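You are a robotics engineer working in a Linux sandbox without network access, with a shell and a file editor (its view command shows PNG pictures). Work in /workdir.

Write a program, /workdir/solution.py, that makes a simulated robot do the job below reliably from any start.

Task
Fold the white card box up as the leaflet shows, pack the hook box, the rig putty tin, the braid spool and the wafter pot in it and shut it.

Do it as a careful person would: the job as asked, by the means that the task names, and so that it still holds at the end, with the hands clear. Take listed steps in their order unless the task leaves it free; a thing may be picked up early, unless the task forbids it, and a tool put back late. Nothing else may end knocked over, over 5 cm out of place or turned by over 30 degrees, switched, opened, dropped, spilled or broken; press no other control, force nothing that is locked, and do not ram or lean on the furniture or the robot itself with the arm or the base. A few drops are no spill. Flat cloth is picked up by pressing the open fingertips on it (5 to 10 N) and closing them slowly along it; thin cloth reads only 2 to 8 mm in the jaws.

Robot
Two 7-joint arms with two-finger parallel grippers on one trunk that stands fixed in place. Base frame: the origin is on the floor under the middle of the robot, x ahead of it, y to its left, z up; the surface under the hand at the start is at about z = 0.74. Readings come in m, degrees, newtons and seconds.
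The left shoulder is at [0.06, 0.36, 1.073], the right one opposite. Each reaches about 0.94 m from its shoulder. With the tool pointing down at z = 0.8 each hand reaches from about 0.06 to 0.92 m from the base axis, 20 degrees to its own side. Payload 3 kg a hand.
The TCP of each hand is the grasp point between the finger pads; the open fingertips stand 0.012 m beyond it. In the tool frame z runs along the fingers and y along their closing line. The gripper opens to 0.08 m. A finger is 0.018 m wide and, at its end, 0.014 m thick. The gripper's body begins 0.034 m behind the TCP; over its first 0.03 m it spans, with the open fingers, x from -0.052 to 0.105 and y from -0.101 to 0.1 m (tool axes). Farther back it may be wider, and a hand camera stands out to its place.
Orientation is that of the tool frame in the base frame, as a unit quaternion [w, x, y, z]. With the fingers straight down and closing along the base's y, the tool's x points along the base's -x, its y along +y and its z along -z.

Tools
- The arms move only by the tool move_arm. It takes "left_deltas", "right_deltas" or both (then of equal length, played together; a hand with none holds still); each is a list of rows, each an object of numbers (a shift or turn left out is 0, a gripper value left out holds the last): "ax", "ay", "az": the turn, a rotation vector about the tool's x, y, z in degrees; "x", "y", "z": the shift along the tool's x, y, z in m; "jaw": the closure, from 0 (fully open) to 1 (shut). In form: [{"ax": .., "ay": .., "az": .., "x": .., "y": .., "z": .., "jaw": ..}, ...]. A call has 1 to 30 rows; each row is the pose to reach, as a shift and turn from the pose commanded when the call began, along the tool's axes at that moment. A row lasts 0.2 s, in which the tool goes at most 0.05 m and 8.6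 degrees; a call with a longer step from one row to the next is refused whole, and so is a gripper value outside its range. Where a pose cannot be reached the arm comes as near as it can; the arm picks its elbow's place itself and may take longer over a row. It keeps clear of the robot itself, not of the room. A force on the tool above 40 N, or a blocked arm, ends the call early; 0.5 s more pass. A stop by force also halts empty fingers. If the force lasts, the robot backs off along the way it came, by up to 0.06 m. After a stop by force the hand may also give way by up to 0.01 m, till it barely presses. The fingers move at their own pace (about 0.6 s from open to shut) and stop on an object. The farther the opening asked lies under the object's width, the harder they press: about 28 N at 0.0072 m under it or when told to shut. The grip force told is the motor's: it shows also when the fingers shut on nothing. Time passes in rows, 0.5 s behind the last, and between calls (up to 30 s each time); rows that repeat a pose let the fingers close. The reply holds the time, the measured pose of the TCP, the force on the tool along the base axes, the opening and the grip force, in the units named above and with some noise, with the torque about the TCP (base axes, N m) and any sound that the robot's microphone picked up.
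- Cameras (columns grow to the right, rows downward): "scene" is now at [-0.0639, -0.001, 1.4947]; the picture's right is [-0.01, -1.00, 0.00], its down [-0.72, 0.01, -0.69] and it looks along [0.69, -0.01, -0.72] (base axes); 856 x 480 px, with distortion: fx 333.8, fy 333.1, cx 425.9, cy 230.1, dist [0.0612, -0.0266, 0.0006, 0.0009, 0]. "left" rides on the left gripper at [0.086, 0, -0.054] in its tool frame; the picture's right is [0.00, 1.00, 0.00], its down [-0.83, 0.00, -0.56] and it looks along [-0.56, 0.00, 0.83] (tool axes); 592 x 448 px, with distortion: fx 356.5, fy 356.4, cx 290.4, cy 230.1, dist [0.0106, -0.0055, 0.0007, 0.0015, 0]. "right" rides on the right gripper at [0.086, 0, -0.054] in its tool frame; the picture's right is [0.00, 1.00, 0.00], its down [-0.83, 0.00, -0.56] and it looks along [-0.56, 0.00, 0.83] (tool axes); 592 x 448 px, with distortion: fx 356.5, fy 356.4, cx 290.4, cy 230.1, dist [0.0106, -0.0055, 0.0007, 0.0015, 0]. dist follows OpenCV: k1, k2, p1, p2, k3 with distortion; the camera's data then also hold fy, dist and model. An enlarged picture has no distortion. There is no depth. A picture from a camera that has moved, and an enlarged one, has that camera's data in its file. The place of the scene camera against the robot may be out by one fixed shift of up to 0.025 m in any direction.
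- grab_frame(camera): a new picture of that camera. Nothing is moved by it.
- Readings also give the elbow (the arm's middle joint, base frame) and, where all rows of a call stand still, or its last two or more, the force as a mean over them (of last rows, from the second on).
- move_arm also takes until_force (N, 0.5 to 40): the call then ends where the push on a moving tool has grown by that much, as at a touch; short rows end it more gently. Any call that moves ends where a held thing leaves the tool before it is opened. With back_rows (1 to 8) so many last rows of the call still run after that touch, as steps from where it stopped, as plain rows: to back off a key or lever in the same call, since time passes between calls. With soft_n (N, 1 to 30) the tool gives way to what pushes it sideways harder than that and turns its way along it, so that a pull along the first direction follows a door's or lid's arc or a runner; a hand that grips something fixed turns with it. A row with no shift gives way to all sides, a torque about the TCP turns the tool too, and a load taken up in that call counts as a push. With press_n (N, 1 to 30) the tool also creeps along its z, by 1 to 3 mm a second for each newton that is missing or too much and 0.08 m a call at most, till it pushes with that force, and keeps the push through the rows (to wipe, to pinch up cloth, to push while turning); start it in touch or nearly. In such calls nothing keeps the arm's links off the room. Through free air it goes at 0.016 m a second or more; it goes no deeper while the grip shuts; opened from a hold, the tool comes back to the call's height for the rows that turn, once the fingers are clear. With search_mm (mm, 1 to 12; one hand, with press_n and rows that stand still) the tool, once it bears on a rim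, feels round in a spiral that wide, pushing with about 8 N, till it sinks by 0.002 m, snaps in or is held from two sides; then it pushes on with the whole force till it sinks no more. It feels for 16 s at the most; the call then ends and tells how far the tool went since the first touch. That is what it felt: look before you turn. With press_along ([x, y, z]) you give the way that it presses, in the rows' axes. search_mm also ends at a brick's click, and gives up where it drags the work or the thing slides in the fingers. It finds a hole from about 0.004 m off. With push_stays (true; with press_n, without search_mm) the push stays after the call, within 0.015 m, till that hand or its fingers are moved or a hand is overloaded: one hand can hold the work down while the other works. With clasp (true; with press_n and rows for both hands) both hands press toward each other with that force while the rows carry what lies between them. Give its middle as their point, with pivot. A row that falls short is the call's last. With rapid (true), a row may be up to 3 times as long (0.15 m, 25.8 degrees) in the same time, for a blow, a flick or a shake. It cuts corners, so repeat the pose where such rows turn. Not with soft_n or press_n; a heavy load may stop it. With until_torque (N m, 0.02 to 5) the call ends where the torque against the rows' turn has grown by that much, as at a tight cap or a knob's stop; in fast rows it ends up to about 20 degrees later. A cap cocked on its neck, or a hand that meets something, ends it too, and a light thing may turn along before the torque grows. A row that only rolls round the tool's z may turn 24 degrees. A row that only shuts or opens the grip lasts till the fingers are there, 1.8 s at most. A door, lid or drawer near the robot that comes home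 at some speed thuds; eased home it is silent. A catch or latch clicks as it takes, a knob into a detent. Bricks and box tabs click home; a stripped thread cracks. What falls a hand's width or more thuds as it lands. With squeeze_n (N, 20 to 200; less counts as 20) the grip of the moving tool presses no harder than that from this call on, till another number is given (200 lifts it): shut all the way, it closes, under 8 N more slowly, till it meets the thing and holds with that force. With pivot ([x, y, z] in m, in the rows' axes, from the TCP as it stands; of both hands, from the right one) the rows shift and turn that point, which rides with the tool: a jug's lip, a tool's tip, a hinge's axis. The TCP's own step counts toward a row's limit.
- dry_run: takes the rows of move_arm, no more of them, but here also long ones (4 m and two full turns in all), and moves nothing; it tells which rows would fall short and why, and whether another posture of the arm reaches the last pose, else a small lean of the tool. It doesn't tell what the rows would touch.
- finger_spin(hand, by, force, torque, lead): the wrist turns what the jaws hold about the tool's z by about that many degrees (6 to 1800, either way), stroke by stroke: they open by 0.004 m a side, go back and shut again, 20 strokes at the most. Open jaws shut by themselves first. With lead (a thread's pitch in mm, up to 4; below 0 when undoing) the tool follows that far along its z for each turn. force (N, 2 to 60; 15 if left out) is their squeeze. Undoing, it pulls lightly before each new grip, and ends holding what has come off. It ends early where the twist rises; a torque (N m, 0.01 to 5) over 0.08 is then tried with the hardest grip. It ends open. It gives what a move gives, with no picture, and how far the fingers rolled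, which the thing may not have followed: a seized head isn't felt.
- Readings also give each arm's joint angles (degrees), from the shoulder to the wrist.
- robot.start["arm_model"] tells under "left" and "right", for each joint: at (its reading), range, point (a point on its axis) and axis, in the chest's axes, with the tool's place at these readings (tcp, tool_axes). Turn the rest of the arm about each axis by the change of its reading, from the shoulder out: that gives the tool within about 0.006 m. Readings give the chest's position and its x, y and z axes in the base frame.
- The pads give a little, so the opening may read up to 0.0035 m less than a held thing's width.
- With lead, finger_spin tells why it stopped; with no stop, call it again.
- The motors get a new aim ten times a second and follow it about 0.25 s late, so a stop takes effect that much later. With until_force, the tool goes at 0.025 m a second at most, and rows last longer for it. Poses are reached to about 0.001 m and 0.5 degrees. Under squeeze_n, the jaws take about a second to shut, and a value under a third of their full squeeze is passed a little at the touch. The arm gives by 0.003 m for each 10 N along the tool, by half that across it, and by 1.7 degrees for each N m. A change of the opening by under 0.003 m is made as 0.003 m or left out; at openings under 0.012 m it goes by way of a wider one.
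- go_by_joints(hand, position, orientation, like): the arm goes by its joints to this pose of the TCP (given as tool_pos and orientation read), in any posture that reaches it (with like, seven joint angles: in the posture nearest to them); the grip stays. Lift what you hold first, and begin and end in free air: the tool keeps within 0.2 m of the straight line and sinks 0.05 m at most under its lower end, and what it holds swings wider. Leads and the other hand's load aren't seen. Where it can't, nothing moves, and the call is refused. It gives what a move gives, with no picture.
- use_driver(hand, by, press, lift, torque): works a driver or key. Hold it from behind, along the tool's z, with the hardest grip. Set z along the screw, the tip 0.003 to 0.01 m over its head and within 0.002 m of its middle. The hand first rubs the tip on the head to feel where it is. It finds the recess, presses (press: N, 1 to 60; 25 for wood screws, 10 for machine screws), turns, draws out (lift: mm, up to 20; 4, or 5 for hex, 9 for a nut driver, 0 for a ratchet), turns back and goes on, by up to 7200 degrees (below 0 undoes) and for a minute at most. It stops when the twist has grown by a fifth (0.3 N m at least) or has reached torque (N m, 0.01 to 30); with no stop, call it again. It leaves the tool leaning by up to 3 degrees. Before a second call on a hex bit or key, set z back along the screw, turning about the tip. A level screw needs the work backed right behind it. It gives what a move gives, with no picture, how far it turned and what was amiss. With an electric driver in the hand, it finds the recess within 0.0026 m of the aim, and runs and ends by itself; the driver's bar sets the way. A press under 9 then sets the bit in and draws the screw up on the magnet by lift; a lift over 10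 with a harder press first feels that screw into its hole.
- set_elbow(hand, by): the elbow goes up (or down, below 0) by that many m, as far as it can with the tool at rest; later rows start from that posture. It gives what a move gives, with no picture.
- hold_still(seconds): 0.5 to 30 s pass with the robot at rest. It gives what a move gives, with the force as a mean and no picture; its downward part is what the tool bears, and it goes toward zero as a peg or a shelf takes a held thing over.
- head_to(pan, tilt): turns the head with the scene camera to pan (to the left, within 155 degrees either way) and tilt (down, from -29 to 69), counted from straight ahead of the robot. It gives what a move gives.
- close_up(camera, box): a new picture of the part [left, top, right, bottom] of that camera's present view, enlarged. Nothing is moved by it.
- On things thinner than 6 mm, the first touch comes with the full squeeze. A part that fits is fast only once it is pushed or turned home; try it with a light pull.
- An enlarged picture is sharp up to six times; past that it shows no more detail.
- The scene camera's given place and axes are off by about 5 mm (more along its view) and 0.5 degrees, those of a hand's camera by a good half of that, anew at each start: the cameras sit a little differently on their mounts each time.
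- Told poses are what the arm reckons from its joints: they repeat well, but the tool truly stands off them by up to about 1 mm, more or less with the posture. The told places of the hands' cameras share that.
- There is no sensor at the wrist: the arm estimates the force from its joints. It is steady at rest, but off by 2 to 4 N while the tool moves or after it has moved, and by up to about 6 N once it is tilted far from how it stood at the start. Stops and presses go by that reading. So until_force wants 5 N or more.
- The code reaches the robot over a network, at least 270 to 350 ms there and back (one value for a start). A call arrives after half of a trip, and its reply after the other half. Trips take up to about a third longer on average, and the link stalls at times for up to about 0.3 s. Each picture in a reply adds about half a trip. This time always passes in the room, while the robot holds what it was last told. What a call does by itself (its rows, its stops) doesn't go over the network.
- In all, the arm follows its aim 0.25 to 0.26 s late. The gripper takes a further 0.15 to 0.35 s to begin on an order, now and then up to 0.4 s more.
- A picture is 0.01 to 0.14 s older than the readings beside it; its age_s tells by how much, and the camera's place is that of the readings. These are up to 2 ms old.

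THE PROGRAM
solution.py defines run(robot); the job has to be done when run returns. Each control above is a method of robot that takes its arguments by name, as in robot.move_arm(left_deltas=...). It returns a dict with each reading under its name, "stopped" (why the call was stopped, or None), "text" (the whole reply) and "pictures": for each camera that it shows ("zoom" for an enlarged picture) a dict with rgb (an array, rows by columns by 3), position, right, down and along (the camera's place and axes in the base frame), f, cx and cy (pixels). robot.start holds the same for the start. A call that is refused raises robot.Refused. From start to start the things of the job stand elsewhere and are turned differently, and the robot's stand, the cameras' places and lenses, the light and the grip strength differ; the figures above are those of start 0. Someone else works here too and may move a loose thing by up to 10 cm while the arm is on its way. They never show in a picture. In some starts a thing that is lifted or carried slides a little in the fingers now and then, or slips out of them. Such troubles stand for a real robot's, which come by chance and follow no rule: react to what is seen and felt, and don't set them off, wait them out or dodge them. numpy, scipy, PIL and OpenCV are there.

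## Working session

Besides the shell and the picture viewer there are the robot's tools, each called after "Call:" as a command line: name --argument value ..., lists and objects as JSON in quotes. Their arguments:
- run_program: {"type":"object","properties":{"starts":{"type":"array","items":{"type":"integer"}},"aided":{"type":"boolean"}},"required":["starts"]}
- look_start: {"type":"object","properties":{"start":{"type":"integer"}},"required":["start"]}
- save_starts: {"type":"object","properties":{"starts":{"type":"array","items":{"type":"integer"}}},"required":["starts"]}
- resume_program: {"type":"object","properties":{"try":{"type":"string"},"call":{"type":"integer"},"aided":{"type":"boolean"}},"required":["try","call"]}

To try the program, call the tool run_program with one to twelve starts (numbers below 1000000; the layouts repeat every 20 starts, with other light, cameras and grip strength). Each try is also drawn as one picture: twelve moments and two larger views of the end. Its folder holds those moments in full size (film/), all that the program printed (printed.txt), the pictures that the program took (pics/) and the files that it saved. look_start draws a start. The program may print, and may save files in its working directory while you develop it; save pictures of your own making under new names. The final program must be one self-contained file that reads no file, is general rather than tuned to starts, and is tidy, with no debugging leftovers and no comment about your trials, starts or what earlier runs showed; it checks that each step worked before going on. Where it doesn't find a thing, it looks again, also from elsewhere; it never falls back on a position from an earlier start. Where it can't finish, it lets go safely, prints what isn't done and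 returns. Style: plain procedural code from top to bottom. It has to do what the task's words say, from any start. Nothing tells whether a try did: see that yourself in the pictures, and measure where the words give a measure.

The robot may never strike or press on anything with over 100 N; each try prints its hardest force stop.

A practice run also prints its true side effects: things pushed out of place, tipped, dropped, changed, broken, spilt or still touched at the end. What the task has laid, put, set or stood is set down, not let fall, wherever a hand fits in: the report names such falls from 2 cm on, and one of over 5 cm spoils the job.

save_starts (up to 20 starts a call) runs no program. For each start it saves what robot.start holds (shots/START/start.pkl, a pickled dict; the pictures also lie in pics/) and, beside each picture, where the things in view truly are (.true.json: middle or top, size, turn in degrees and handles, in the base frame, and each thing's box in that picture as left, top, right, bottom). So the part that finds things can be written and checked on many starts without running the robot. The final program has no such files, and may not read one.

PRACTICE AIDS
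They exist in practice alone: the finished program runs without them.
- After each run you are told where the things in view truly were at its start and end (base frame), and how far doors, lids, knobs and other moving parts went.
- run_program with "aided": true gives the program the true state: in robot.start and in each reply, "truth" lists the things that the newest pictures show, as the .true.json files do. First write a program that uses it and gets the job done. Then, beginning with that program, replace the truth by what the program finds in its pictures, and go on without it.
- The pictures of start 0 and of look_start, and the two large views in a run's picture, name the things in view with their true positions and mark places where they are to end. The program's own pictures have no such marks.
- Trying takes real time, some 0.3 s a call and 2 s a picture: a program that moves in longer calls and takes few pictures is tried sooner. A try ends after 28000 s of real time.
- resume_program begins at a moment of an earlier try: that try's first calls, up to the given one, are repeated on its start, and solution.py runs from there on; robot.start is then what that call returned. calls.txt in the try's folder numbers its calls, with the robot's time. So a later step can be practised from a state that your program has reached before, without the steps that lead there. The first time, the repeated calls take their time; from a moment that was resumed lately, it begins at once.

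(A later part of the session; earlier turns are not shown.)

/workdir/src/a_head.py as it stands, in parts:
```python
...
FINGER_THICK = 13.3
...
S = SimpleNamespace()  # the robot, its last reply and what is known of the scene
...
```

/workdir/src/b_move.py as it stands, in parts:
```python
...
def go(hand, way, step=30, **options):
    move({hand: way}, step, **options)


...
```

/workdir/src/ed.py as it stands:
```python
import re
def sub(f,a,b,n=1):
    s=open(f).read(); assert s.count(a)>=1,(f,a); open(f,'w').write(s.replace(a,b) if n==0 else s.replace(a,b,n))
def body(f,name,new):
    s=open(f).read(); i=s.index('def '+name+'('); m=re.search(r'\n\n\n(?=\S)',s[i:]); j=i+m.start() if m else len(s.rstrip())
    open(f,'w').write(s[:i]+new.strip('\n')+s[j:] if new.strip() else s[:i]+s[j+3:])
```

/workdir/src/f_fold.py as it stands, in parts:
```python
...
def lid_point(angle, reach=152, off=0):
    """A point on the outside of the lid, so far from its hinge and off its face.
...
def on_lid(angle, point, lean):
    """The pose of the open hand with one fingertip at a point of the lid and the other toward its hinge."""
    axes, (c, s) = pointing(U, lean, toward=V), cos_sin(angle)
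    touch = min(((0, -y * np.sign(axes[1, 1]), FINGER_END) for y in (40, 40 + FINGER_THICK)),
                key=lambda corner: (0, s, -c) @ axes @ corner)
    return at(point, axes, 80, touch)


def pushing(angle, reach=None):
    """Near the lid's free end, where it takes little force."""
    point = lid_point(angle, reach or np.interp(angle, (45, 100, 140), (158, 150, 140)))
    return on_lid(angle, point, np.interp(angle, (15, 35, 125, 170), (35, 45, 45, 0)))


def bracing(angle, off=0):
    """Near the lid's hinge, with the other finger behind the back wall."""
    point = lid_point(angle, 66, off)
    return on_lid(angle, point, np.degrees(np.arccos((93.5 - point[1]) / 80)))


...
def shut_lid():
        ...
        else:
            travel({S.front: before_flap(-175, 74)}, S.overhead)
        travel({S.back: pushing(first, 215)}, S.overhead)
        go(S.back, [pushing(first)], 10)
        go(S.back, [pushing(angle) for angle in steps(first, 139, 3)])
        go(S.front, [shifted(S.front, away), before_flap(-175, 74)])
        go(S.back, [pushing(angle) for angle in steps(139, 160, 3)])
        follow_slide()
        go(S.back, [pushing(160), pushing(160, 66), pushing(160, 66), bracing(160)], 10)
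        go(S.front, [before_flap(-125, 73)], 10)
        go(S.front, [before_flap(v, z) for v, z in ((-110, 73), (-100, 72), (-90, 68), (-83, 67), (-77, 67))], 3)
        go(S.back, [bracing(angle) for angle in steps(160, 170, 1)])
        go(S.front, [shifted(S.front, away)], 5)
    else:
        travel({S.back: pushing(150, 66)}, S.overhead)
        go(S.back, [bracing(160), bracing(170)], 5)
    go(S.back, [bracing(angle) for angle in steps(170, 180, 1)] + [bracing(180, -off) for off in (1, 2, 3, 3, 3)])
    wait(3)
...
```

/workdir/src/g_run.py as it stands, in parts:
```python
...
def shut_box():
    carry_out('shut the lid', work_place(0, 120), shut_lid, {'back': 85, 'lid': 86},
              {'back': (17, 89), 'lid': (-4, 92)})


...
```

```bash
cd /workdir/src; cat c_model.py d_see.py
```

```text
# ---------------------------------------------------------------- the box's shape
# Paired panels are named (part, 1) on the robot's side and (part, -1) on the far side.

def both_halves(half):
    return half + [(-u, v) for u, v in reversed(half)]


def blank():
    """Each panel's parent, hinge point, outward direction and outline in the flat blank."""
    panels = {
        'base': (None, (0, 0), V, both_halves([(96.5, -91.5), (96.5, 91.5)])),
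        'front': ('base', (0, -91.5), -V, both_halves([(97.7, -91.5), (97.7, -144.5)])),
        'top': ('front', (0, -144.5), -V, both_halves([(97.7, -144.5), (97.7, -151.4)])),
        'inner': ('top', (0, -151.4), -V, both_halves([(93.5, -151.4), (91, -203.5)])),
        'back': ('base', (0, 91.5), V, both_halves([(97.2, 91.5), (97.2, 144.6)])),
        'lid': ('back', (0, 144.6), V, both_halves([(92.8, 144.6), (92.8, 317.5)])),
        'flap': ('lid', (0, 317.5), V, both_halves([(88, 317.5), (76.5, 362.5)])),
    }
    for s in (1, -1):
        ear = [(99.5, 88.2), (147.8, 88.2), (147.8, 128), (137.8, 148.3), (99.5, 148.3)]
        pairs = {
            'side': ('base', (96.5 * s, 0), U * s, [(96.5, -88.2), (149.5, -88.2), (149.5, 88.2), (96.5, 88.2)]),
            'front ear': (('side', s), (0, -88.2), -V, [(u, -v) for u, v in ear]),
            'back ear': (('side', s), (0, 88.2), V, ear),
            'wing': ('lid', (91.9 * s, 0), U * s, [(91.9, 150), (103, 152), (111, 158), (120, 168), (129, 182),
                                                   (138, 200), (138, 294), (91.9, 311)]),
            'tab': ('inner', (0, -203.5), -V, [(35, -203.5), (68, -203.5), (66, -206.5), (37, -206.5)]),
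            'slot': ('base', (0, 0), V, [(34, -87.8), (71.2, -87.8), (71.2, -82.7), (34, -82.7)]),
        }
        for part, (parent, hinge, outward, outline) in pairs.items():
            panels[part, s] = (parent, hinge, outward, [(u * s, v) for u, v in outline])
    return panels


def solid(name, panels):
    """A panel as bounding planes (normal, offset, white or not) and as points along its rims."""
    outline = np.array([(u, v, 0) for u, v in panels[name][3]])
    slot = name[0] == 'slot'
    low, high = (3, 3.05) if slot else (0, 3)
    creases = [(np.append(hinge, 0), outward) for other, (parent, hinge, outward, _) in panels.items()
               if name in (other, parent) and other[0] != 'tab']
    planes, rims = [(*Z, high, not slot), (*-Z, -low, not slot)], []
    for a, b in zip(outline, np.roll(outline, -1, axis=0)):
        along, length = unit(b - a), np.linalg.norm(b - a)
        normal = np.cross(along, Z) * np.sign(np.cross(along, Z) @ (a - outline.mean(axis=0)))
        creased = any(abs((a - p) @ n) + abs((b - p) @ n) < 2 for p, n in creases)
        planes.append((*normal, normal @ a, creased))
        for distance in np.arange(2 + length % 4 / 2, length - 1, 4):
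            rims += [(*(a + along * distance + Z * z), *along) for z in (low, high)]
    return np.array(planes, float), np.array(rims)


PANELS = blank()
SOLIDS = {name: solid(name, PANELS) for name in PANELS}


def with_offspring(name):
    return [name] + [panel for child in PANELS if PANELS[child][0] == name for panel in with_offspring(child)]


def frames():
    """For each panel the turn and shift that take it from the flat blank to where it is now."""
    result = {None: (box_axes(S.place[2]), np.append(S.place[:2], 0))}
    for name, (parent, hinge, outward, _) in PANELS.items():
        axes, origin = result[parent]
        pivot, turn = np.append(hinge, 1.5), turned(np.cross(outward, Z), S.fold[name])
        result[name] = (axes @ turn, origin + axes @ (pivot - turn @ pivot))
    return result


def rim_points(names):
    """Points and directions along the rims of these panels, in table coordinates."""
    placed = frames()
    points = [SOLIDS[name][1][:, :3] @ placed[name][0].T + placed[name][1] for name in names]
    directions = [SOLIDS[name][1][:, 3:] @ placed[name][0].T for name in names]
    return np.vstack(points), np.vstack(directions)


# ---------------------------------------------------------------- pictures

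def as_view(camera, picture):
    """A picture without distortion, with its camera's data and a measure of whiteness."""
    lens = np.array([[picture['f'], 0, picture['cx'] - 0.5],
                     [0, picture.get('fy', picture['f']), picture['cy'] - 0.5], [0, 0, 1]])
    rgb = np.asarray(picture['rgb'], np.float32)
    if 'dist' in picture:
        grid = cv2.initUndistortRectifyMap(lens, np.array(picture['dist']), None, lens, rgb.shape[1::-1], cv2.CV_32F)
        rgb = cv2.remap(rgb, *grid, cv2.INTER_LINEAR, borderMode=cv2.BORDER_REPLICATE)
    log = np.log(cv2.GaussianBlur(rgb, (0, 0), 0.7) + 10)
    return SimpleNamespace(
        camera=camera, lens=lens, position=np.array(picture['position']) * 1000 - TABLE,
        axes=np.array([picture['right'], picture['down'], picture['along']]),
        white=log[..., 2] - 0.5 * log[..., 0], hue=log[..., [0, 2]] - log[..., [1]], light=log[..., 1])


def grab(camera):
    return as_view(camera, S.robot.grab_frame(camera=camera)['pictures'][camera])


def enlarge(middle, width):
    """An enlarged picture from the scene camera, so wide around a point."""
    x, y = project(S.scene, middle)
    half = width / 2 * S.scene.lens[0, 0] / ((middle - S.scene.position) @ S.scene.axes[2])
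    rows, columns = S.scene.white.shape
    box = np.clip([x - half, y - half * 0.56, x + half, y + half * 0.56], 0, [columns, rows] * 2)
    return as_view('scene', S.robot.close_up(camera='scene', box=[int(n) for n in box])['pictures']['zoom'])


def viewpoint(view):
    """The camera's place and axes, corrected by how it really sits on its mount."""
    mount = S.mount[view.camera]
    return (view.position + view.axes.T @ mount[:3],
            Rotation.from_rotvec(mount[3:], degrees=True).as_matrix() @ view.axes)


def project(view, points):
    position, axes = viewpoint(view)
    image = (points - position) @ (view.lens @ axes).T
    return image[..., :2] / np.maximum(image[..., 2:], 1)


def sample(image, pixels):
    pixels = pixels.astype(np.float32)
    return cv2.remap(image, pixels[..., 0], pixels[..., 1], cv2.INTER_LINEAR, borderMode=cv2.BORDER_REPLICATE)


def grid(xs, ys, z=0):
    return np.stack(np.broadcast_arrays(xs[:, None], ys[None, :], z), axis=-1).astype(float)


def in_view(view, pixels, margin=0):
    return ((pixels > margin) & (pixels < np.array(view.white.shape[::-1]) - 1 - margin)).all(axis=-1)


# ---------------------------------------------------------------- seeing the box

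def shows_white(view, pixels):
    """Whether the box, as it is thought to be, shows a white face at these pixels."""
    position, axes = viewpoint(view)
    rays = np.c_[pixels.reshape(-1, 2), np.ones(pixels.size // 2)] @ np.linalg.inv(view.lens @ axes).T
    depth, white, placed = np.full(len(rays), np.inf), np.zeros(len(rays)), frames()
    for name, (planes, _) in SOLIDS.items():
        turn, origin = placed[name]
        normals = planes[:, :3] @ turn.T
        slope = normals @ rays.T + 1e-12
        reach = (planes[:, 3] - normals @ (position - origin))[:, None] / slope
        entries = np.where(slope < 0, reach, -np.inf)
        entry = entries.max(axis=0)
        hit = (entry > 0) & (entry < np.minimum(depth, np.where(slope > 0, reach, np.inf).min(axis=0)))
        depth[hit], white[hit] = entry[hit], planes[entries[:, hit].argmax(axis=0), 4]
    return white.reshape(pixels.shape[:-1])


def expected_edges(view, names):
    """The rim points that should show as edges: their numbers, pixels and normals toward the white."""
    points, directions = rim_points(names)
    pixels = project(view, points)
    along = project(view, points + directions) - pixels
    across = along[:, ::-1] * [1, -1] / (np.linalg.norm(along, axis=1, keepdims=True) + 1e-9)
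    ahead, behind = shows_white(view, np.stack([pixels + 0.4 * across, pixels - 0.4 * across]))
    chosen = np.flatnonzero((ahead != behind) & in_view(view, pixels, 4))
    return chosen, pixels[chosen], (across * (ahead - behind)[:, None])[chosen]


def rise(view, pixels, normals, offsets):
    """How much whiter the picture gets across each edge point, at offsets along its normal."""
    if not len(pixels):
        return np.zeros((0, len(offsets)))
    places = pixels[:, None] + normals[:, None] * offsets[None, :, None]
    return sample(view.white, places + normals[:, None]) - sample(view.white, places - normals[:, None])


def support(view, names, slack=0.7):
    """For each expected edge point of these panels, from 0 to 1: how well the picture shows it."""
    _, pixels, normals = expected_edges(view, names)
    return np.clip(rise(view, pixels, normals, steps(-slack, slack, 0.7)).max(axis=1) / 0.12 - 0.3, 0, 1)


def match_edges(view, radius):
    """Pairs the expected edge points with the edges of the picture within the radius."""
    chosen, pixels, normals = expected_edges(view, PANELS)
    offsets = steps(-radius, radius, 0.25)
    strength = rise(view, pixels, normals, offsets)
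    best = (strength * (1 - 0.3 * (offsets / radius) ** 2)).argmax(axis=1)
    good = (strength.max(axis=1) > 0.07) & (best > 0) & (best < len(offsets) - 1)
    return chosen[good], (pixels + normals * offsets[best][:, None])[good], normals[good]


def fit(views, hinges=(), cameras=(), radii=(6, 3, 2)):
    """Adjusts the box's place, these hinges and these cameras' mounts to the pictures' edges."""
    def apply(values):
        S.place, angles, mounts = np.split(values, [3, 3 + len(hinges)])
        S.fold.update(zip(hinges, angles))
        S.mount.update(zip(cameras, mounts.reshape(-1, 6)))

    def errors(values):
        apply(values)
        points, _ = rim_points(PANELS)
        gaps = [((project(view, points[chosen]) - pixels) * normals).sum(axis=1)
                for view, (chosen, pixels, normals) in zip(views, matches)]
        return np.concatenate(gaps + [(values - likely) / spread])

    spread = [100] * 3 + [20] * len(hinges)
    for camera in cameras:
        spread += [30 if camera == 'scene' else 5] * 3 + [0.7] * 3
    for radius in radii:
        start = np.concatenate([S.place, [S.fold[h] for h in hinges], *[S.mount[c] for c in cameras]])
        likely = np.append(start[:3 + len(hinges)], np.zeros(6 * len(cameras)))
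        matches = [match_edges(view, radius) for view in views]
        apply(least_squares(errors, start, loss='cauchy', f_scale=radius / 4, max_nfev=12, x_scale='jac').x)


def search(view, turns):
    """Moves the box to where, on the whole table, its outline suits the picture best."""
    def outline(image, limit):
        return np.clip(image - cv2.GaussianBlur(image, (0, 0), 4), -limit, limit)

    cells, around = grid(steps(200, 1010, 3), steps(-750, 750, 3)), steps(-420, 420, 3)
    pixels = project(view, cells)
    seen = cv2.erode(in_view(view, pixels).astype(np.float32), np.ones((17, 17)))
    picture = outline(sample(view.white, pixels), 0.15) * seen
    model = outline(shows_white(view, project(view, grid(around + S.place[0], around + S.place[1]))), 1)
    best = (-np.inf, None)
    for turn in turns:
        spin = cv2.getRotationMatrix2D((len(around) // 2,) * 2, turn, 1)
        score = cv2.filter2D(picture, -1, cv2.warpAffine(model, spin, model.shape), borderType=cv2.BORDER_CONSTANT)
        if score.max() > best[0]:
            best = (score.max(), [*cells.reshape(-1, 3)[score.argmax(), :2], S.place[2] + turn])
    S.place = np.array(best[1])


def scan(view, ranges, step=2):
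    """Sets these hinges to the angles in their ranges at which the panels beyond them suit the picture best."""
    def score(angles):
        S.fold.update(zip(ranges, angles))
        return (support(view, names, step / 3) - 0.35).sum()

    names = with_offspring(next(iter(ranges)))
    S.fold.update(zip(ranges, max(product(*(steps(*span, step) for span in ranges.values())), key=score)))
```

```bash
cd /workdir/src; cat e_items.py; cat x_debug.py res.py all.sh
```

```text
# ---------------------------------------------------------------- seeing the bench and the items

def learn_wood(view):
    """Notes the table's colour in this camera, from around the flat blank."""
    around = grid(steps(-40, 190, 6), steps(-300, 460, 6)) * [-1, 1, 1]
    pixels = project(view, around @ box_axes(S.place[2]).T + on_table((0, 0, 0)))
    bare = in_view(view, pixels) & (shows_white(view, pixels) == 0)
    S.wood[view.camera] = np.median(sample(view.hue, pixels)[bare], axis=0)


def map_bench(view):
    """Finds the table's near and side edges, and the ground that the leaflet covers."""
    xs, ys = steps(280, 1150, 3), steps(-840, 840, 3)
    pixels = project(view, grid(xs, ys))
    hue = cv2.GaussianBlur(sample(view.hue, pixels), (0, 0), 1) - S.wood['scene']
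    card = cv2.dilate(shows_white(view, pixels), np.ones((7, 7))) > 0
    wood = (np.linalg.norm(hue, axis=2) < 0.12) & in_view(view, pixels)
    share = wood[:, abs(ys) < 450].sum(axis=1) / (~card[:, abs(ys) < 450]).sum(axis=1)
    rim = xs[np.argmax(cv2.blur(share, (1, 7)).ravel() > 0.6)]
    S.edge = rim + 36 * (rim - view.position[0]) / view.position[2]  # the top's near face is wood, too
    across = cv2.blur((wood | card)[(xs > S.edge) & (xs < S.edge + 450)].mean(axis=0), (1, 15)).ravel()
    S.ends = ys[across > 0.6][[0, -1]]

    light = sample(view.light, pixels)
    pale = (hue[..., 1] - hue[..., 0] > 0.15) & (light > np.median(light[wood]) - 0.2) & ~card
    pale &= (xs[:, None] > S.edge + 250) & (ys > S.ends[0] + 30) & (ys < S.ends[1] - 30)
    pale = cv2.morphologyEx(pale.astype(np.uint8), cv2.MORPH_OPEN, np.ones((4, 4)))
    pale = cv2.morphologyEx(pale, cv2.MORPH_CLOSE, np.ones((5, 5)))
    outlines = cv2.findContours(pale, cv2.RETR_EXTERNAL, cv2.CHAIN_APPROX_SIMPLE)[0]
    if not outlines:
        raise Trouble('the leaflet is not in view')
    columns, rows = cv2.convexHull(max(outlines, key=cv2.contourArea))[:, 0].T
    S.leaflet = np.c_[xs[rows], ys[columns]]


def item_colour(view, item, cells):
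    """1 where these cells of the table show the item's colour."""
    pixels = project(view, cells)
    hue = sample(view.hue, pixels) - S.wood[view.camera]
    direction = (np.degrees(np.arctan2(hue[..., 1], hue[..., 0])) + 110) % 360 - 110
    on_top = (cells[..., 0] > S.edge - 20) & (cells[..., 1] > S.ends[0] + 10) & (cells[..., 1] < S.ends[1] - 10)
    return ((np.linalg.norm(hue, axis=2) > item.vivid) & (direction > item.hues[0]) & (direction < item.hues[1])
            & on_top).astype(np.float32)


def brick_outline(item, yaw, foot):
    """What a brick-shaped item with rounded edges covers in a top view, if its foot shows so far aside."""
    corners = np.array([(a * (item.length - 3), b * (item.width - 3)) for a in (-0.5, 0.5) for b in (-0.5, 0.5)])
    corners = corners @ turned(Z, yaw)[:2, :2].T
    points = np.r_[corners + 0.03 * foot, corners + 0.9 * foot][:, ::-1] + 70
    return cv2.fillConvexPoly(np.zeros((141, 141), np.uint8), cv2.convexHull((points * 16).astype(np.int32)), 1, 8, 4)


def locate(view, item, floor):
    """Where an item with its foot at this height shows in the picture: its x and y and its yaw, or None."""
    top = floor + item.height
    cells = grid(steps(S.edge - 20, 1000, 2), steps(*S.ends, 2), top)
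    amount = cv2.boxFilter(item_colour(view, item, cells) * in_view(view, project(view, cells)), -1, (31, 31),
                           normalize=False, borderType=cv2.BORDER_CONSTANT) * 4
    if amount.max() < item.least_area:
        return None
    x, y, _ = cells.reshape(-1, 3)[cv2.GaussianBlur(amount, (0, 0), 3).argmax()]
    around, near = steps(-120, 120, 1), grid(steps(-50, 50, 1), steps(-50, 50, 1))[..., :2]
    cells = grid(x + around, y + around, top)
    if item.label:
        # a round item is found by the rim of its white label
        pixels = project(view, cells)
        image = sample(view.light, pixels)
        image = np.clip((image - cv2.GaussianBlur(image, (0, 0), 2.5)) / 0.15, -0.6, 0.6) * in_view(view, pixels, 8)
        shapes = {0: cv2.circle(np.zeros((141, 141), np.uint8), (70, 70), item.label, 1, -1)}
    else:
        image = cv2.morphologyEx(item_colour(view, item, cells), cv2.MORPH_CLOSE, np.ones((5, 5)))
        eye = viewpoint(view)[0]
        foot = (eye[:2] - (x, y)) * item.height / (eye[2] - floor)
        shapes = {yaw: brick_outline(item, yaw, foot) for yaw in range(0, 180, 2)}
    best, found = 0.5, None
    for yaw, shape in shapes.items():
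        pattern = shape.astype(np.float32)
        pattern = cv2.GaussianBlur(pattern, (0, 0), 1) - cv2.GaussianBlur(pattern, (0, 0), 2 if item.label else 4)
        score = cv2.matchTemplate(image, pattern * 2 / abs(pattern).sum(), cv2.TM_CCORR)
        if score.max() > best:
            best, found = score.max(), (near.reshape(-1, 2)[score.argmax()] + (x, y), yaw)
    return found


def in_tray(point):
    return (abs(in_box(point)[:2]) < 92).all()


def find_item(view, item):
    """Updates an item's place from the picture, and says whether it was seen."""
    found = locate(view, item, item.place[2])
    if found:
        item.place, item.yaw = np.append(found[0], 0), found[1]
        item.place[2] = 3 * in_tray(item.place)
    return bool(found)


# ---------------------------------------------------------------- keeping track of the scene

def whole_table():
    """A picture of the whole table, with the hands drawn out of the way."""
    move({hand: [(np.array([380, 550 * SIDE[hand], 210]), pointing(V * SIDE[hand]), 80)] for hand in SIDE}, 40)
    view = enlarge(np.array([620, 0, 0]), 1700)
    park()
    return view


def survey():
    """Finds the blank, uses it to learn how the cameras sit, and maps the bench."""
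    for tilt in (46, 52, 40):
        S.reply = S.robot.head_to(pan=0, tilt=tilt)
        S.scene, S.mount['scene'] = grab('scene'), np.zeros(6)
        wide = whole_table()
        S.place, S.lid_side = np.array([600.0, 0, -90]), -1
        search(wide, [turn + flip for turn in range(-48, 49, 3) for flip in (0, 180)])
        S.lid_side = int(np.sign(S.place[2]))
        close = enlarge(on_table((0, 70, 0)), 780)
        fit([close], cameras=['scene'], radii=(12, 8, 4, 2))
        if support(close, PANELS, 1.4).mean() > 0.6:
            break
    else:
        raise Trouble('the flat box is not in view')
    S.back, S.front = ('left', 'right')[::S.lid_side]
    seen_at, views = S.place.copy(), []
    for camera, u, v in ((V, 0, 30), (U, 30, 0)):
        travel({S.front: at((u, -130 - v, 190), pointing(camera * [1, -1, 1]), 80),
                S.back: at((u, 240 + v, 190), pointing(camera), 80)}, 190)
        views += [grab(S.front), grab(S.back)]
    park()
    search(views[0], [0])
    fit(views, radii=(14,))
    fit(views, cameras=list(SIDE), radii=(14, 10, 6, 4))
    S.mount['scene'][:3] += close.axes @ np.append(S.place[:2] - seen_at[:2], 0)
    fit(views + [close], cameras=list(S.mount), radii=(8, 4, 2, 2))
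    if min(support(view, PANELS, 2.8).mean() for view in views + [close]) < 0.6:
        raise Trouble('the cameras disagree on where the flat box lies')
    for view in views + [wide]:
        learn_wood(view)
    map_bench(wide)
    for item in ITEMS:
        if not find_item(wide, item):
            hunt(item)


def hunt(item):
    """Looks for an item all over the table, in the end with the hands' cameras."""
    if find_item(whole_table(), item):
        return
    for hand in SIDE:
        mirror = np.array([1, SIDE[hand], 1])
        for x, y, camera in ((600, 330, -U), (700, 420, V), (S.edge + 120, 420, V), (S.edge + 120, 100, V)):
            travel({hand: (np.array([x, y, 300]) * mirror, pointing(camera * mirror), 80)}, 280)
            seen = find_item(grab(hand), item)
            if seen:
                break
        park(hand)
        if seen:
            return
    raise Trouble(f'the {item.name} is nowhere to be seen')


def read_box(guesses):
    """Fits the box to a new picture; returns how well that went, the picture, the place and the folds."""
    view = enlarge(on_table((0, 80, 50)), 780)
    fit([view], radii=(10, 6, 3))
    for ranges in guesses:
        if not S.locked.keys() & ranges:
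            scan(view, ranges, 2 * len(ranges))
    loose = [hinge for hinge in PANELS if S.fold[hinge] and hinge not in S.locked
             and len(expected_edges(view, with_offspring(hinge))[0]) > 15]
    for hinge in loose:
        scan(view, {hinge: (S.fold[hinge] - 8, S.fold[hinge] + 8)}, 1)
    fit([view], loose, radii=(4, 3, 2))
    return support(view, PANELS, 1.4).mean(), view, S.place, dict(S.fold)


def look(*guesses):
    """Updates the box's place and folds, and the loose items near it.

    Each guess gives ranges of angles for hinges that may have moved far."""
    believed, readings = dict(S.fold), [read_box(guesses)]
    while readings[-1][0] < 0.85 and len(readings) < 3:
        S.fold = dict(believed)
        search(enlarge(np.array([620, 0, 0]), 1400), range(-40, 41, 4))
        readings.append(read_box(guesses))
    quality, view, S.place, S.fold = max(readings, key=lambda reading: reading[0])
    if quality < 0.6:
        raise Trouble('the box cannot be made out')
    for item in ITEMS:
        if not item.packed:
            find_item(view, item)
    return view


def confirm(view, least=0.5):
    """Makes sure, with a picture from a hand, that the box is still where it was last seen."""
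    if support(view, PANELS, 7).mean() < least:
        raise Trouble('the box is not where it was')


# ---------------------------------------------------------------- handling the items

def tip_at(point, axes, gap=None):
    return point - axes[:, 2] * FINGER_END, axes, gap


def hand_for(item):
    return 'left' if item.place[1] > 0 else 'right'


def radius_of(item):
    return item.width / 2 if item.label else np.hypot(item.width, item.length) / 2


def to_shoulder(hand, point):
    return (np.array([60, 360 * SIDE[hand], 0]) - point) * [1, 1, 0]


def hand_room(point, axes):
    """How far a hand with its fingertips at this point stays from the leaflet and the standing box."""
    obstacles = [S.leaflet]
    if S.fold['side', -1] > 30:
        box = np.array([on_table((u, v, 0))[:2] for u, v in ((100, -95), (100, 330), (-100, 330), (-100, -95))])
        if cv2.pointPolygonTest(box.astype(np.float32), tuple(point[:2]), False) < 0:
            obstacles.append(box)
    body = np.array([(x, y, -60) for x, y in ((108, 20), (108, -20), (33, 102), (33, -102), (-33, 102),
                                              (-33, -102), (-55, 0))]) @ axes.T + point
    return min(-cv2.pointPolygonTest(obstacle.astype(np.float32), tuple(corner[:2]), True)
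               for obstacle in obstacles for corner in body)


def finger_room(item, axes, gap):
    """How far the open fingers stay from the other items and, in the box, from its walls."""
    corners = [item.place + axes @ (x, y * (gap / 2 + FINGER_THICK), 0)
               for x in (-FINGER_HALF, FINGER_HALF) for y in (-1, 1)]
    rooms = [np.linalg.norm(corner - other.place) - radius_of(other)
             for corner in corners for other in ITEMS if other is not item]
    if item.place[2]:
        rooms += [min((93, 83) - abs(in_box(corner)[:2])) for corner in corners]
    return min(rooms)


def plan_grip(item):
    """The best way to take an item: the hand, its axes and gap, the width it holds and whether that can be packed."""
    hand = hand_for(item)
    back = to_shoulder(hand, item.place)
    too_far = max(np.linalg.norm(back) - 775, 0)
    grips = []
    for turn in range(0, 360, 15 if item.label else 90):
        camera = np.array([*cos_sin(item.yaw + turn), 0])
        width = item.width if item.label or turn % 180 == 0 else item.length
        gap = min(width + 10, 80) if item.place[2] else 80
        lean = np.degrees(np.arcsin(np.clip(too_far / (230 * camera @ unit(back) + 1e-6), -1, 1)))
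        axes = pointing(camera, np.clip(lean, -35, 15))
        room = min(hand_room(item.place, axes), finger_room(item, axes, gap) + 10)
        cost = (10 * max(20 - room, 0) + 0.3 * abs(wrist_turn(hand, axes) * SIDE[hand] - 100) + 2 * abs(lean)
                + 150 * (width > item.width) + 300 * (not -35 <= lean <= 15))
        grips.append(SimpleNamespace(hand=hand, axes=axes, gap=gap, width=width, cost=cost,
                                     packable=width == item.width and abs(lean) < 3))
    return min(grips, key=lambda grip: grip.cost)


def stays_put(item, hand, tolerance):
    """Looks at an item from a hand above it, and says whether it is still where it was thought to be."""
    before = item.place
    if not find_item(grab(hand), item):
        park(hand)
        hunt(item)
        return False
    return np.linalg.norm(item.place - before) < tolerance


def pick_up(item):
    """Takes an item, with looks at it on the way down, and returns the grip."""
    for _ in range(6):
        grip = plan_grip(item)
        hand = grip.hand
        travel({hand: tip_at(item.place + 85 * Z, grip.axes, grip.gap)}, S.overhead)
        if stays_put(item, hand, 12):
            rough, grip = grip, plan_grip(item)
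            if grip.hand == hand and grip.axes[:, 0] @ rough.axes[:, 0] > 0.85:
                go(hand, [tip_at(item.place + (item.height + 8) * Z, grip.axes, grip.gap)], 15)
                aim = item.place
                if stays_put(item, hand, 7):
                    break
        if hand_for(item) != hand:
            park(hand)
    else:
        raise Trouble(f'the {item.name} does not stay put')
    go(hand, [tip_at(aim + 7 * Z, grip.axes)], 5, until_force=14)
    set_gap(hand, 0)
    check_hold(grip)
    return grip


def check_hold(grip):
    if not grip.width - 6 < opening(grip.hand) < grip.width + 4:
        raise Trouble('the item is not properly in the jaws')


def set_down(item, grip, point):
    """Lowers the held item onto a point below it, lets go and says whether it then stands there."""
    hand, axes = grip.hand, S.aim[grip.hand][1]
    check_hold(grip)
    go(hand, [tip_at(point + 22 * Z, axes)], 5, until_force=14)
    go(hand, [tip_at(point + 7 * Z, axes)] * 2, 3)
    set_gap(hand, min(opening(hand) + 7, 80))
    go(hand, [shifted(hand, 70 * Z)], 10)
    item.place = point
    return find_item(grab(hand), item) and np.linalg.norm(item.place - point) < 20


def work_place(y=0, inset=97):
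    """The box's place square to the robot, so far in from the table's edge and toward the front hand."""
    return np.array([S.edge + inset, -y * S.lid_side, 90 * S.lid_side])


def first_place():
    """Where folding begins: on a distant table, so far aside that the front hand reaches beyond the box."""
    return work_place(np.interp(S.edge, (480, 520), (0, 80)))


def in_the_way(point, radius):
    """Whether a thing here would meet the box on its way to the work place, or the hands that fold it."""
    front_end = -110 if S.fold['inner'] > 45 else -220
    areas = [(work_place(), 185, -265, 405), (first_place(), 185, -265, 0)]
    areas += [(place, 162, front_end, 375) for place in np.linspace(S.place, first_place(), 12)]
    for place, half, low, high in areas:
        u, v, _ = box_axes(place[2]).T @ (point - np.append(place[:2], 0))
        if abs(u) < half + radius and low - radius < v < high + radius:
            return True
    return False


def free_spot(item, hand, axes):
    """The nearest place on the table where an item is out of the way and easy to take again."""
    spots = grid(steps(S.edge + 65, 820, 15), steps(S.ends[0] + 55, S.ends[1] - 55, 15)).reshape(-1, 3)
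    for spot in sorted(spots, key=lambda spot: np.linalg.norm(spot - item.place)):
        if (spot[1] * SIDE[hand] > 100 and 350 < np.linalg.norm(to_shoulder(hand, spot)) < 740
                and all(np.linalg.norm(spot - other.place) > 105 for other in ITEMS if other is not item)
                and cv2.pointPolygonTest(S.leaflet.astype(np.float32), tuple(spot[:2]), True) < -125
                and not in_the_way(spot, radius_of(item) + 18)
                and all(hand_room(point, axes) > min(10, hand_room(item.place, axes) - 1)
                        for point in np.linspace(item.place, spot, 8))):
            return spot
    raise Trouble(f'there is no free place for the {item.name}')


def put_aside(item, grip):
    spot = free_spot(item, grip.hand, grip.axes)
    height = 75 if item.place[2] else 42
    travel({grip.hand: tip_at(spot + height * Z, grip.axes)}, height)
    set_down(item, grip, spot)


def clear_way():
    """Puts aside every item that lies where the box is going to be folded."""
    for _ in range(8):
        blocking = [item for item in ITEMS if not item.packed and in_the_way(item.place, radius_of(item))]
        if not blocking:
            return
        item = max(blocking, key=lambda item: abs(item.place[1]))
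        try:
            put_aside(item, pick_up(item))
        except Trouble as trouble:
            back_off(trouble)
        park()
        look()
    raise Trouble('the bench could not be cleared')


def put_in(item):
    """Takes an item to its place in the box; one that lies awkwardly is only put down handier."""
    grip = pick_up(item)
    if not grip.packable:
        put_aside(item, grip)
        return
    hand, v = grip.hand, in_box(item.place)[1]
    level = pointing(V * SIDE[hand] * S.lid_side)
    if v > 120:
        # round the far side of the raised lid, so that nothing is carried above it
        way = [(-160, max(v, 400) if v > 330 else v, 135)] + [(-160, 280, 135)] * bool(v > 280) + [(-160, 130, 85)]
        travel({hand: at(way[0], level)}, 135)
        go(hand, [at(point, level) for point in way[1:] + [(*item.slot, 72)]])
    else:
        travel({hand: at((*item.slot, 72), level)}, 72)
    view = grab(hand)
    confirm(view, 0.35)
    found = locate(view, item, 65)
    slid = in_box(np.append(found[0], 0))[1] - item.slot[1] if found else 0
    slid = np.clip(slid - np.clip(slid, -2, 2), -15, 15)
    item.packed = set_down(item, grip, on_table((item.slot[0], item.slot[1] - slid, 3)))


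def back_off(trouble):
    """After trouble: sets down what is held, lets go and draws the hands back along their fingers."""
    print('Trying again:', trouble)
    for hand in SIDE:
        try:
            if S.reply[hand + '_gripper_force'] > 10 and opening(hand) > 30:
                go(hand, [shifted(hand, (5 + FINGER_END - S.aim[hand][0][2]) * Z)], 5, until_force=7)
        except Trouble:
            pass
        try:
            if S.aim[hand][0][2] < 140 or opening(hand) < 14:
                set_gap(hand, min(max(opening(hand) + 10, 24), 80))
                go(hand, [shifted(hand, -40 * S.aim[hand][1][:, 2])], 10)
        except Trouble as further:
            print('While backing off:', further)




# ======== development only
import pickle,time as _t
np.set_printoptions(precision=1,suppress=True,linewidth=200)
LOG=open('log.txt','w'); TR={}; NOW={}; CALLS=[0]; POS={}; JOINTS=False; RESUME=None
def log(*a): print('[%d]'%CALLS[0],*a,file=LOG,flush=True)
def short(n): return n[:4] if isinstance(n,str) else ''.join(w[0] for w in n[0].split())+'+-'[n[1]<0]
def truth_name(n):
    if isinstance(n,str): return dict(front='front wall',top='wall top',inner='inner wall',back='back wall',lid='lid',flap='lid flap').get(n)
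    return ('right ' if n[1]*-S.lid_side>0 else 'left ')+n[0].replace('wing','lid wing')
LAST={}
def angles(every=False):
    o=[]
    for n in PANELS:
        if truth_name(n) in NOW:
            a=NOW[truth_name(n)]['now']
            if abs(a-LAST.get(n,0))>1.4 or every and abs(a)>.9: o.append('%s=%.0f'%(short(n),a)); LAST[n]=a
    return ' '.join(o)
def boxerr():
    if 'white card box' not in NOW: return ''
    b=NOW['white card box']; d=in_box(np.array(b['centre'])*1000)[:2]; a=(b['yaw']+90-S.place[2]+180)%360-180
    return 'box[%.0f %.0f %.0f]'%(*d,a) if abs(d).max()>2.5 or abs(a)>1.2 else ''
STATES={}
def note():
    STATES[CALLS[0]]=pickle.dumps(({k:v for k,v in vars(S).items() if k not in('robot','reply','scene')},[vars(i) for i in ITEMS]))
def dump(): pickle.dump(STATES,open('states.pkl','wb'))
def tipf(h):
    p,R,_=measured(h); return '%s %s F%s o%.0f'%('FL'[h==getattr(S,'back','')],in_box(p+R[:,2]*12).round(0),(box_axes(S.place[2]).T@force(h)).round(0),opening(h))
class Spy:
    def __init__(s,r): s.r=r; s.start=r.start; s.Refused=r.Refused
    def __getattr__(s,n):
        def f(**k):
            r=getattr(s.r,n)(**k)
            if n!='dry_run': CALLS[0]+=1
            if 'truth' in r: NOW.clear(); NOW.update({t['name'].replace('white card box ',''):t for t in r['truth']}); TR.update(NOW)
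            if 'truth' in r:
                for nm in ['white card box']+[i.name for i in ITEMS]:
                    if nm in NOW:
                        p=np.array(NOW[nm]['centre'])*1000
                        if nm in POS and np.linalg.norm(p-POS[nm])>6 and not {'glide','set_down','put_in','put_aside'}&set(caller()): log('MOVED',nm,(p-POS[nm]).round(0),'in',n,caller()[:3])
                        POS[nm]=p
            if n=='go_by_joints' and JOINTS: log('joints',k['hand'],np.array(S.reply[k['hand']+'_joint angles']))
            for l in r['text'].split('\n'):
                if l.startswith(('heard','stopped')) or 'short' in l: log('TEXT',l[:110])
            return r
        return f
import sys as _sys
def caller():
    f=_sys._getframe(2); o=[]
    while f and f.f_code.co_name!='run': 
        if f.f_code.co_name not in('go','move','<lambda>','fold_box','carry_out','w','_move'): o.append(f.f_code.co_name)
        f=f.f_back
    return o
_move0=move
def move(ways,step=30,**k):
    try: _move0(ways,step,**k)
    finally:
        c=caller(); note()
        if hasattr(S,'back') and not {'park','travel','whole_table'}&set(c): log(' ','<'.join(c[:2]),*[tipf(h) for h in(S.front,S.back) if h in ways or S.aim[h][0][2]<80],boxerr(),angles())
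_look0=look
def look(*g):
    v=_look0(*g); e=''
    if 'white card box' in NOW:
        b=NOW['white card box']; e=np.r_[S.place[:2]-np.array(b['centre'][:2])*1000,(S.place[2]-b['yaw']-90+180)%360-180]
    log('LOOK t=%.0f'%S.reply['time'],S.place,'err',e,'sup %.2f'%support(v,PANELS,1.4).mean(),' '.join('%s=%.0f'%(short(n),a)+('(%.0f!)'%NOW[truth_name(n)]['now'] if truth_name(n) in NOW and abs(NOW[truth_name(n)]['now']-a)>(7 if n in('top','inner') else 3.5) else '') for n,a in S.fold.items() if n not in S.locked and (a or truth_name(n) in NOW and abs(NOW[truth_name(n)]['now'])>3)))
    note(); dump()
    return v
_conf0=confirm
def confirm(v,*a):
    s=support(v,PANELS,7); log('confirm',v.camera,len(s),'%.2f'%s.mean(),caller()[0]); _conf0(v,*a)
_loc0=locate
def locate(view,item,floor):
    r=_loc0(view,item,floor); c=[x for x in caller() if x!='find_item']; t=NOW.get(item.name)
    if c[0]!='look': log('item',c[0],view.camera,item.name,r and (r[0],r[1]),'err',(r[0]-np.array(t['centre'][:2])*1000 if r else t['centre'],'dz %.0f'%(t['centre'][2]*1000-740-item.height/2-floor),'' if item.label or not r else 'yaw %.0f'%((r[1]-t['yaw'])%180-90)) if t else '')
    return r
_back0=back_off
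def back_off(t): log('TROUBLE',str(t)[:80]); _back0(t)
_run0=run
def run(robot):
    t=_t.process_time()
    try:
        if RESUME:
            import base64; CALLS[0]=RESUME[0]; st,items=pickle.loads(base64.b64decode(RESUME[1])); vars(S).update(st)
            for i,d in zip(ITEMS,items): vars(i).update(d)
            S.robot=Spy(robot); S.reply=robot.start; S.scene=grab('scene'); main()
        else: _run0(Spy(robot))
    finally: dump(); log('END cpu %.0f'%(_t.process_time()-t))


_fs0=follow_slide
def follow_slide():
    p=S.place; _fs0(); r=np.linalg.norm(p[:2]-S.place[:2]); b=NOW.get('white card box'); log('slide %.1f'%r,'err',b and np.r_[S.place[:2]-np.array(b['centre'][:2])*1000,(S.place[2]-b['yaw']-90+180)%360-180],'lid %.0f flap %.0f'%(S.fold['lid'],S.fold['flap']),angles(True)); return r
# res.py run call script.py : solution.py that resumes with the state at that call
import sys,pickle,base64,os,glob
run,call=sys.argv[1],int(sys.argv[2]); d='/workdir/runs/%s/'%run
if os.path.exists(d+'states.pkl'):
    st=pickle.load(open(d+'states.pkl','rb')); k=max(c for c in st if c<=call); b=st[k]
else:
    k=max(int(f[-7:-4]) for f in glob.glob(d+"state_*.pkl") if int(f[-7:-4])<=call); b=pickle.dumps(pickle.load(open(d+"state_%03d.pkl"%k,'rb'))[:2])
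print('state of call',k)
src=''.join(open('/workdir/src/'+f+'.py').read() for f in 'a_head b_move c_model d_see e_items f_fold g_run x_debug'.split())
src+='\nRESUME=(%d,%r)\n'%(call,base64.b64encode(b).decode())+sys.stdin.read()
compile(src,'s','exec'); open('/workdir/solution.py','w').write(src)
#!/bin/bash
cd /workdir/src; ./mk.sh a_head.py b_move.py c_model.py d_see.py e_items.py f_fold.py g_run.py "$@"; python3 ../dev/names.py
```

```bash
cd /workdir; ls runs | tail -12; for r in 080_start106 080_start103; do echo == $r; grep -n -A28 'press_front_wall<shut_lid' runs/$r/log.txt | head -40 | cut -c1-200; done
```

```text
075_start110
075_start115
076_start110
077_start110
078_start110
079_start110
080_start103
080_start106
080_start108
080_start109
080_start111
080_start112
== 080_start106
223:[354]   press_front_wall<shut_lid F [  0. -84.  73.] F[ 1. -0.  2.] o40  
224:[355]   press_front_wall<shut_lid F [  0. -84.  63.] F[ 3. -1. 16.] o40  
225-[358]   shut_lid<shut_box F [  0. -84.  63.] F[ 3.  0. 16.] o40 L [  0. 331.  43.] F[1. 0. 1.] o80  
226-[360]   shut_lid<shut_box F [  0. -84.  63.] F[ 3. -1. 15.] o40 L [  0.  32. 120.] F[0. 2. 0.] o80  back=90 lid=48
227-[361] MOVED white card box [-1.  8.  0.] in move_arm ['shut_lid', 'shut_box']
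228-[361] MOVED hook box [0. 8. 0.] in move_arm ['shut_lid', 'shut_box']
229-[361] MOVED rig putty tin [0. 7. 0.] in move_arm ['shut_lid', 'shut_box']
230-[361] MOVED braid spool [0. 7. 0.] in move_arm ['shut_lid', 'shut_box']
231-[361] MOVED wafter pot [0. 7. 0.] in move_arm ['shut_lid', 'shut_box']
232-[361]   shut_lid<shut_box F [  -0. -183.   71.] F[1. 3. 1.] o50 box[0 -9 -0] lid=46
233-[362]   shut_lid<shut_box L [-0. 13. 95.] F[-0.  0.  2.] o80 box[0 -11 -0] lid=68 be+=90 be-=90
234-[363] slide 9.7 err [ 0.  -1.5  0.5] lid 69 flap 60 fron=90 top=82 inne=98 back=90 lid=68 flap=61 be+=90 w+=96 be-=90 w-=93
235-[364] MOVED white card box [-2. 15.  0.] in move_arm ['shut_lid', 'shut_box']
236-[364] MOVED hook box [-1. 14.  0.] in move_arm ['shut_lid', 'shut_box']
237-[364] MOVED rig putty tin [-2. 14.  0.] in move_arm ['shut_lid', 'shut_box']
238-[364] MOVED braid spool [-2. 15.  0.] in move_arm ['shut_lid', 'shut_box']
239-[364] MOVED wafter pot [-1. 15.  0.] in move_arm ['shut_lid', 'shut_box']
240-[364]   shut_lid<shut_box L [-0. 62. 54.] F[1. 1. 1.] o80 box[2 -17 0] lid=64
241-[365]   shut_lid<shut_box F [   0. -133.   70.] F[-0. -1. -0.] o50 L [-0. 62. 55.] F[1. 1. 1.] o80 box[2 -17 0] 
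242-[366]   shut_lid<shut_box F [ -2. -92.  67.] F[  2. -23.   6.] o50 L [-2. 68. 58.] F[ 2. 17.  7.] o78 box[-0 -16 -1] back=84 lid=68 flap=81
243-[367]   shut_lid<shut_box F [ -3. -93.  65.] F[  1. -26.   2.] o50 L [-2. 68. 58.] F[ 9. 24. 29.] o80 box[-0 -16 -1] 
244-[368]   shut_lid<shut_box F [  -0. -118.   75.] F[ 1. -5. -4.] o50 L [-2. 62. 55.] F[ 3.  8. 23.] o80 box[-0 -16 0] back=88 flap=50
245-[369] TEXT stopped in row 10 (right hand): the force on the tool passed its limit at 42 N (the readings are from after th
246-[369]   shut_lid<shut_box L [-2. 63. 53.] F[2. 1. 4.] o80 box[1 -16 -1] 
247-[369] TROUBLE stopped in row 10 (right hand): the force on the tool passed its limit at 42 N (
248-[370]   set_gap<back_off F [  -0. -121.   74.] F[ 1.  0. -1.] o60 L [-3. 64. 53.] F[1. 1. 4.] o80 box[1 -16 -1] lid=69
249-[371]   back_off<back_off F [  -0. -134.  112.] F[2. 1. 0.] o60 L [-3. 64. 53.] F[1. 1. 2.] o80 box[1 -16 -1] 
250-[372]   set_gap<back_off L [-3. 64. 53.] F[0. 1. 2.] o80 box[1 -16 -1] 
251-[373]   back_off<back_off L [-3. 88. 85.] F[ 2. -1. -1.] o80 box[1 -16 -1] back=76 lid=51 be+=88
252-[381] TROUBLE the box cannot be made out
== 080_start103
220:[353]   press_front_wall<shut_lid F [ -0. -84.  73.] F[-0.  1.  2.] o40  
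221:[354]   press_front_wall<shut_lid F [ -0. -83.  62.] F[ 3. -1. 17.] o40  
222-[357]   shut_lid<shut_box F [ -0. -83.  62.] F[ 2.  1. 18.] o40 L [  0. 333.  40.] F[-0. -1.  2.] o80  flap=66
223-[359]   shut_lid<shut_box F [ -0. -83.  62.] F[ 1.  2. 16.] o40 L [  0.  33. 121.] F[-1.  0.  3.] o80  back=90 lid=48 flap=62
224-[360] MOVED white card box [ 0.  9. -1.] in move_arm ['shut_lid', 'shut_box']
225-[360] MOVED hook box [0. 8. 0.] in move_arm ['shut_lid', 'shut_box']
226-[360] MOVED rig putty tin [0. 8. 0.] in move_arm ['shut_lid', 'shut_box']
227-[360] MOVED braid spool [0. 9. 0.] in move_arm ['shut_lid', 'shut_box']
228-[360] MOVED wafter pot [0. 9. 0.] in move_arm ['shut_lid', 'shut_box']
229-[360]   shut_lid<shut_box F [   0. -183.   71.] F[-1.  2.  0.] o50 box[1 -9 -0] lid=46
230-[361]   shut_lid<shut_box L [-0. 13. 95.] F[-0.  0.  2.] o80 box[1 -11 1] lid=68 be+=90 be-=90
231-[362] slide 12.1 err [ 0.6  1.1 -0.5] lid 68 flap 61 fron=90 top=82 inne=98 back=90 lid=68 flap=62 be+=90 w+=96 be-=90 w-=93
232-[363] MOVED white card box [-1. 17.  0.] in move_arm ['shut_lid', 'shut_box']
233-[363] MOVED hook box [-1. 16.  0.] in move_arm ['shut_lid', 'shut_box']
234-[363] MOVED rig putty tin [-1. 16.  0.] in move_arm ['shut_lid', 'shut_box']
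235-[363] MOVED braid spool [-1. 17.  0.] in move_arm ['shut_lid', 'shut_box']
236-[363] MOVED wafter pot [ 0. 15.  0.] in move_arm ['shut_lid', 'shut_box']
237-[363]   shut_lid<shut_box L [-0. 62. 55.] F[-1. -0.  4.] o80 box[1 -16 0] lid=63
238-[364]   shut_lid<shut_box F [   0. -133.   70.] F[-2. -0. -0.] o50 L [ 0. 62. 54.] F[-1. -0.  5.] o80 box[1 -16 0] lid=64
239-[365]   shut_lid<shut_box F [ -1. -90.  66.] F[  0. -21.   7.] o50 L [-1. 67. 57.] F[ 0. 14. 10.] o79 box[0 -16 -1] back=84 lid=68 flap=88
240-[366]   shut_lid<shut_box F [ -0. -86.  64.] F[-0. -1. -2.] o50 L [-1. 61. 48.] F[ 0.  3. 10.] o80 box[0 -14 -1] back=87 lid=78 flap=123
241-[367]   shut_lid<shut_box F [  -0. -115.   76.] F[-0.  2. -1.] o50 L [-0. 60. 46.] F[-1.  0.  4.] o80 box[0 -14 -1] lid=81 flap=92
242-[368]   shut_lid<shut_box L [-0. 59. 33.] F[-1. -1.  6.] o80 box[1 -13 -1] lid=94 flap=85
243-[370]   shut_lid<shut_box L [ 0. 60. 95.] F[-1. -1.  2.] o80 box[1 -13 -1] 
244-[376] LOOK t=971 [494.1  24.8 -89.5] err [1.1 0.8 0.5] sup 0.98 back=88 lid=95 flap=87 be+=86(90!) w+=95 be-=86(90!) w-=95
245-[376] END cpu 31
```

```bash
cd /workdir/src; python3 - <<'E'
from ed import *
sub('f_fold.py',"""        go(S.back, [pushing(160), pushing(160, 66), pushing(160, 66), bracing(160)], 10)
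""","""        go(S.back, [pushing(160), pushing(160, 66 + FINGER_THICK), *[bracing(160, lean=lean) for lean in (20, 20, 26, 32)],
                    bracing(160)], 10)
""")
body('f_fold.py','bracing','''def bracing(angle, off=0, lean=None):
    """Near the lid's hinge, with the other finger behind the back wall."""
    point = lid_point(angle, 66, off)
    return on_lid(angle, point, lean and lean + 0.1 or np.degrees(np.arccos((93.5 - point[1]) / 80)))
''')
E
grep -n "LOOK" ../runs/080_start106/log.txt | tail -2 | cut -c1-120; grep -n "LOOK" ../runs/080_start103/log.txt | tail -2| cut -c1-120; sed -n 345,356p ../runs/080_start106/calls.txt | cut -c1-100
```

```text
208:[333] LOOK t=852 [489.2  -1.2 -89.5] err [-0.8 -2.2  0.5] sup 0.90 back=31 flap=61 be+=86 w+=94 be-=86 w-=96
221:[351] LOOK t=888 [489.2  -1.2 -89.5] err [-0.8 -2.2  0.5] sup 0.90 back=31 flap=61 be+=85 w+=94 be-=86 w-=96
218:[350] LOOK t=904 [493.8  -1.  -89.6] err [ 0.8 -0.   0.4] sup 0.94 back=30 flap=61 be+=86 w+=95 be-=86 w-=95
244:[376] LOOK t=971 [494.1  24.8 -89.5] err [1.1 0.8 0.5] sup 0.98 back=88 lid=95 flap=87 be+=86(90!) w+=95 be-=86(90!)
345 879.1 s move_arm
346 881.4 s move_arm
347 881.7 s grab_frame
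348 886.0 s move_arm
349 887.4 s go_by_joints
350 888.5 s go_by_joints
351 888.8 s close_up
352 892.4 s move_arm
353 892.8 s grab_frame
354 894.5 s move_arm
355 896.6 s move_arm
356 900.3 s move_arm
```

```bash
cd /workdir/src; python3 - <<'E'
from ed import *
sub('f_fold.py',"""        go(S.back, [pushing(160), pushing(160, 66 + FINGER_THICK), *[bracing(160, lean=lean) for lean in (20, 20, 26, 32)],
                    bracing(160)], 10)
""","""        go(S.back, [pushing(160), pushing(160, 66 + FINGER_THICK)], 10)
        go(S.back, [bracing(160)], 3)
""")
body('f_fold.py','bracing','''def bracing(angle, off=0):
    """Near the lid's hinge, with the other finger behind the back wall."""
    point = lid_point(angle, 66, off)
    return on_lid(angle, point, np.degrees(np.arccos((93.5 - point[1]) / 80)))
''')
E
python3 res.py 080_start106 351 <<E
def main(): shut_box()
E
```

```text
state of call 351
```

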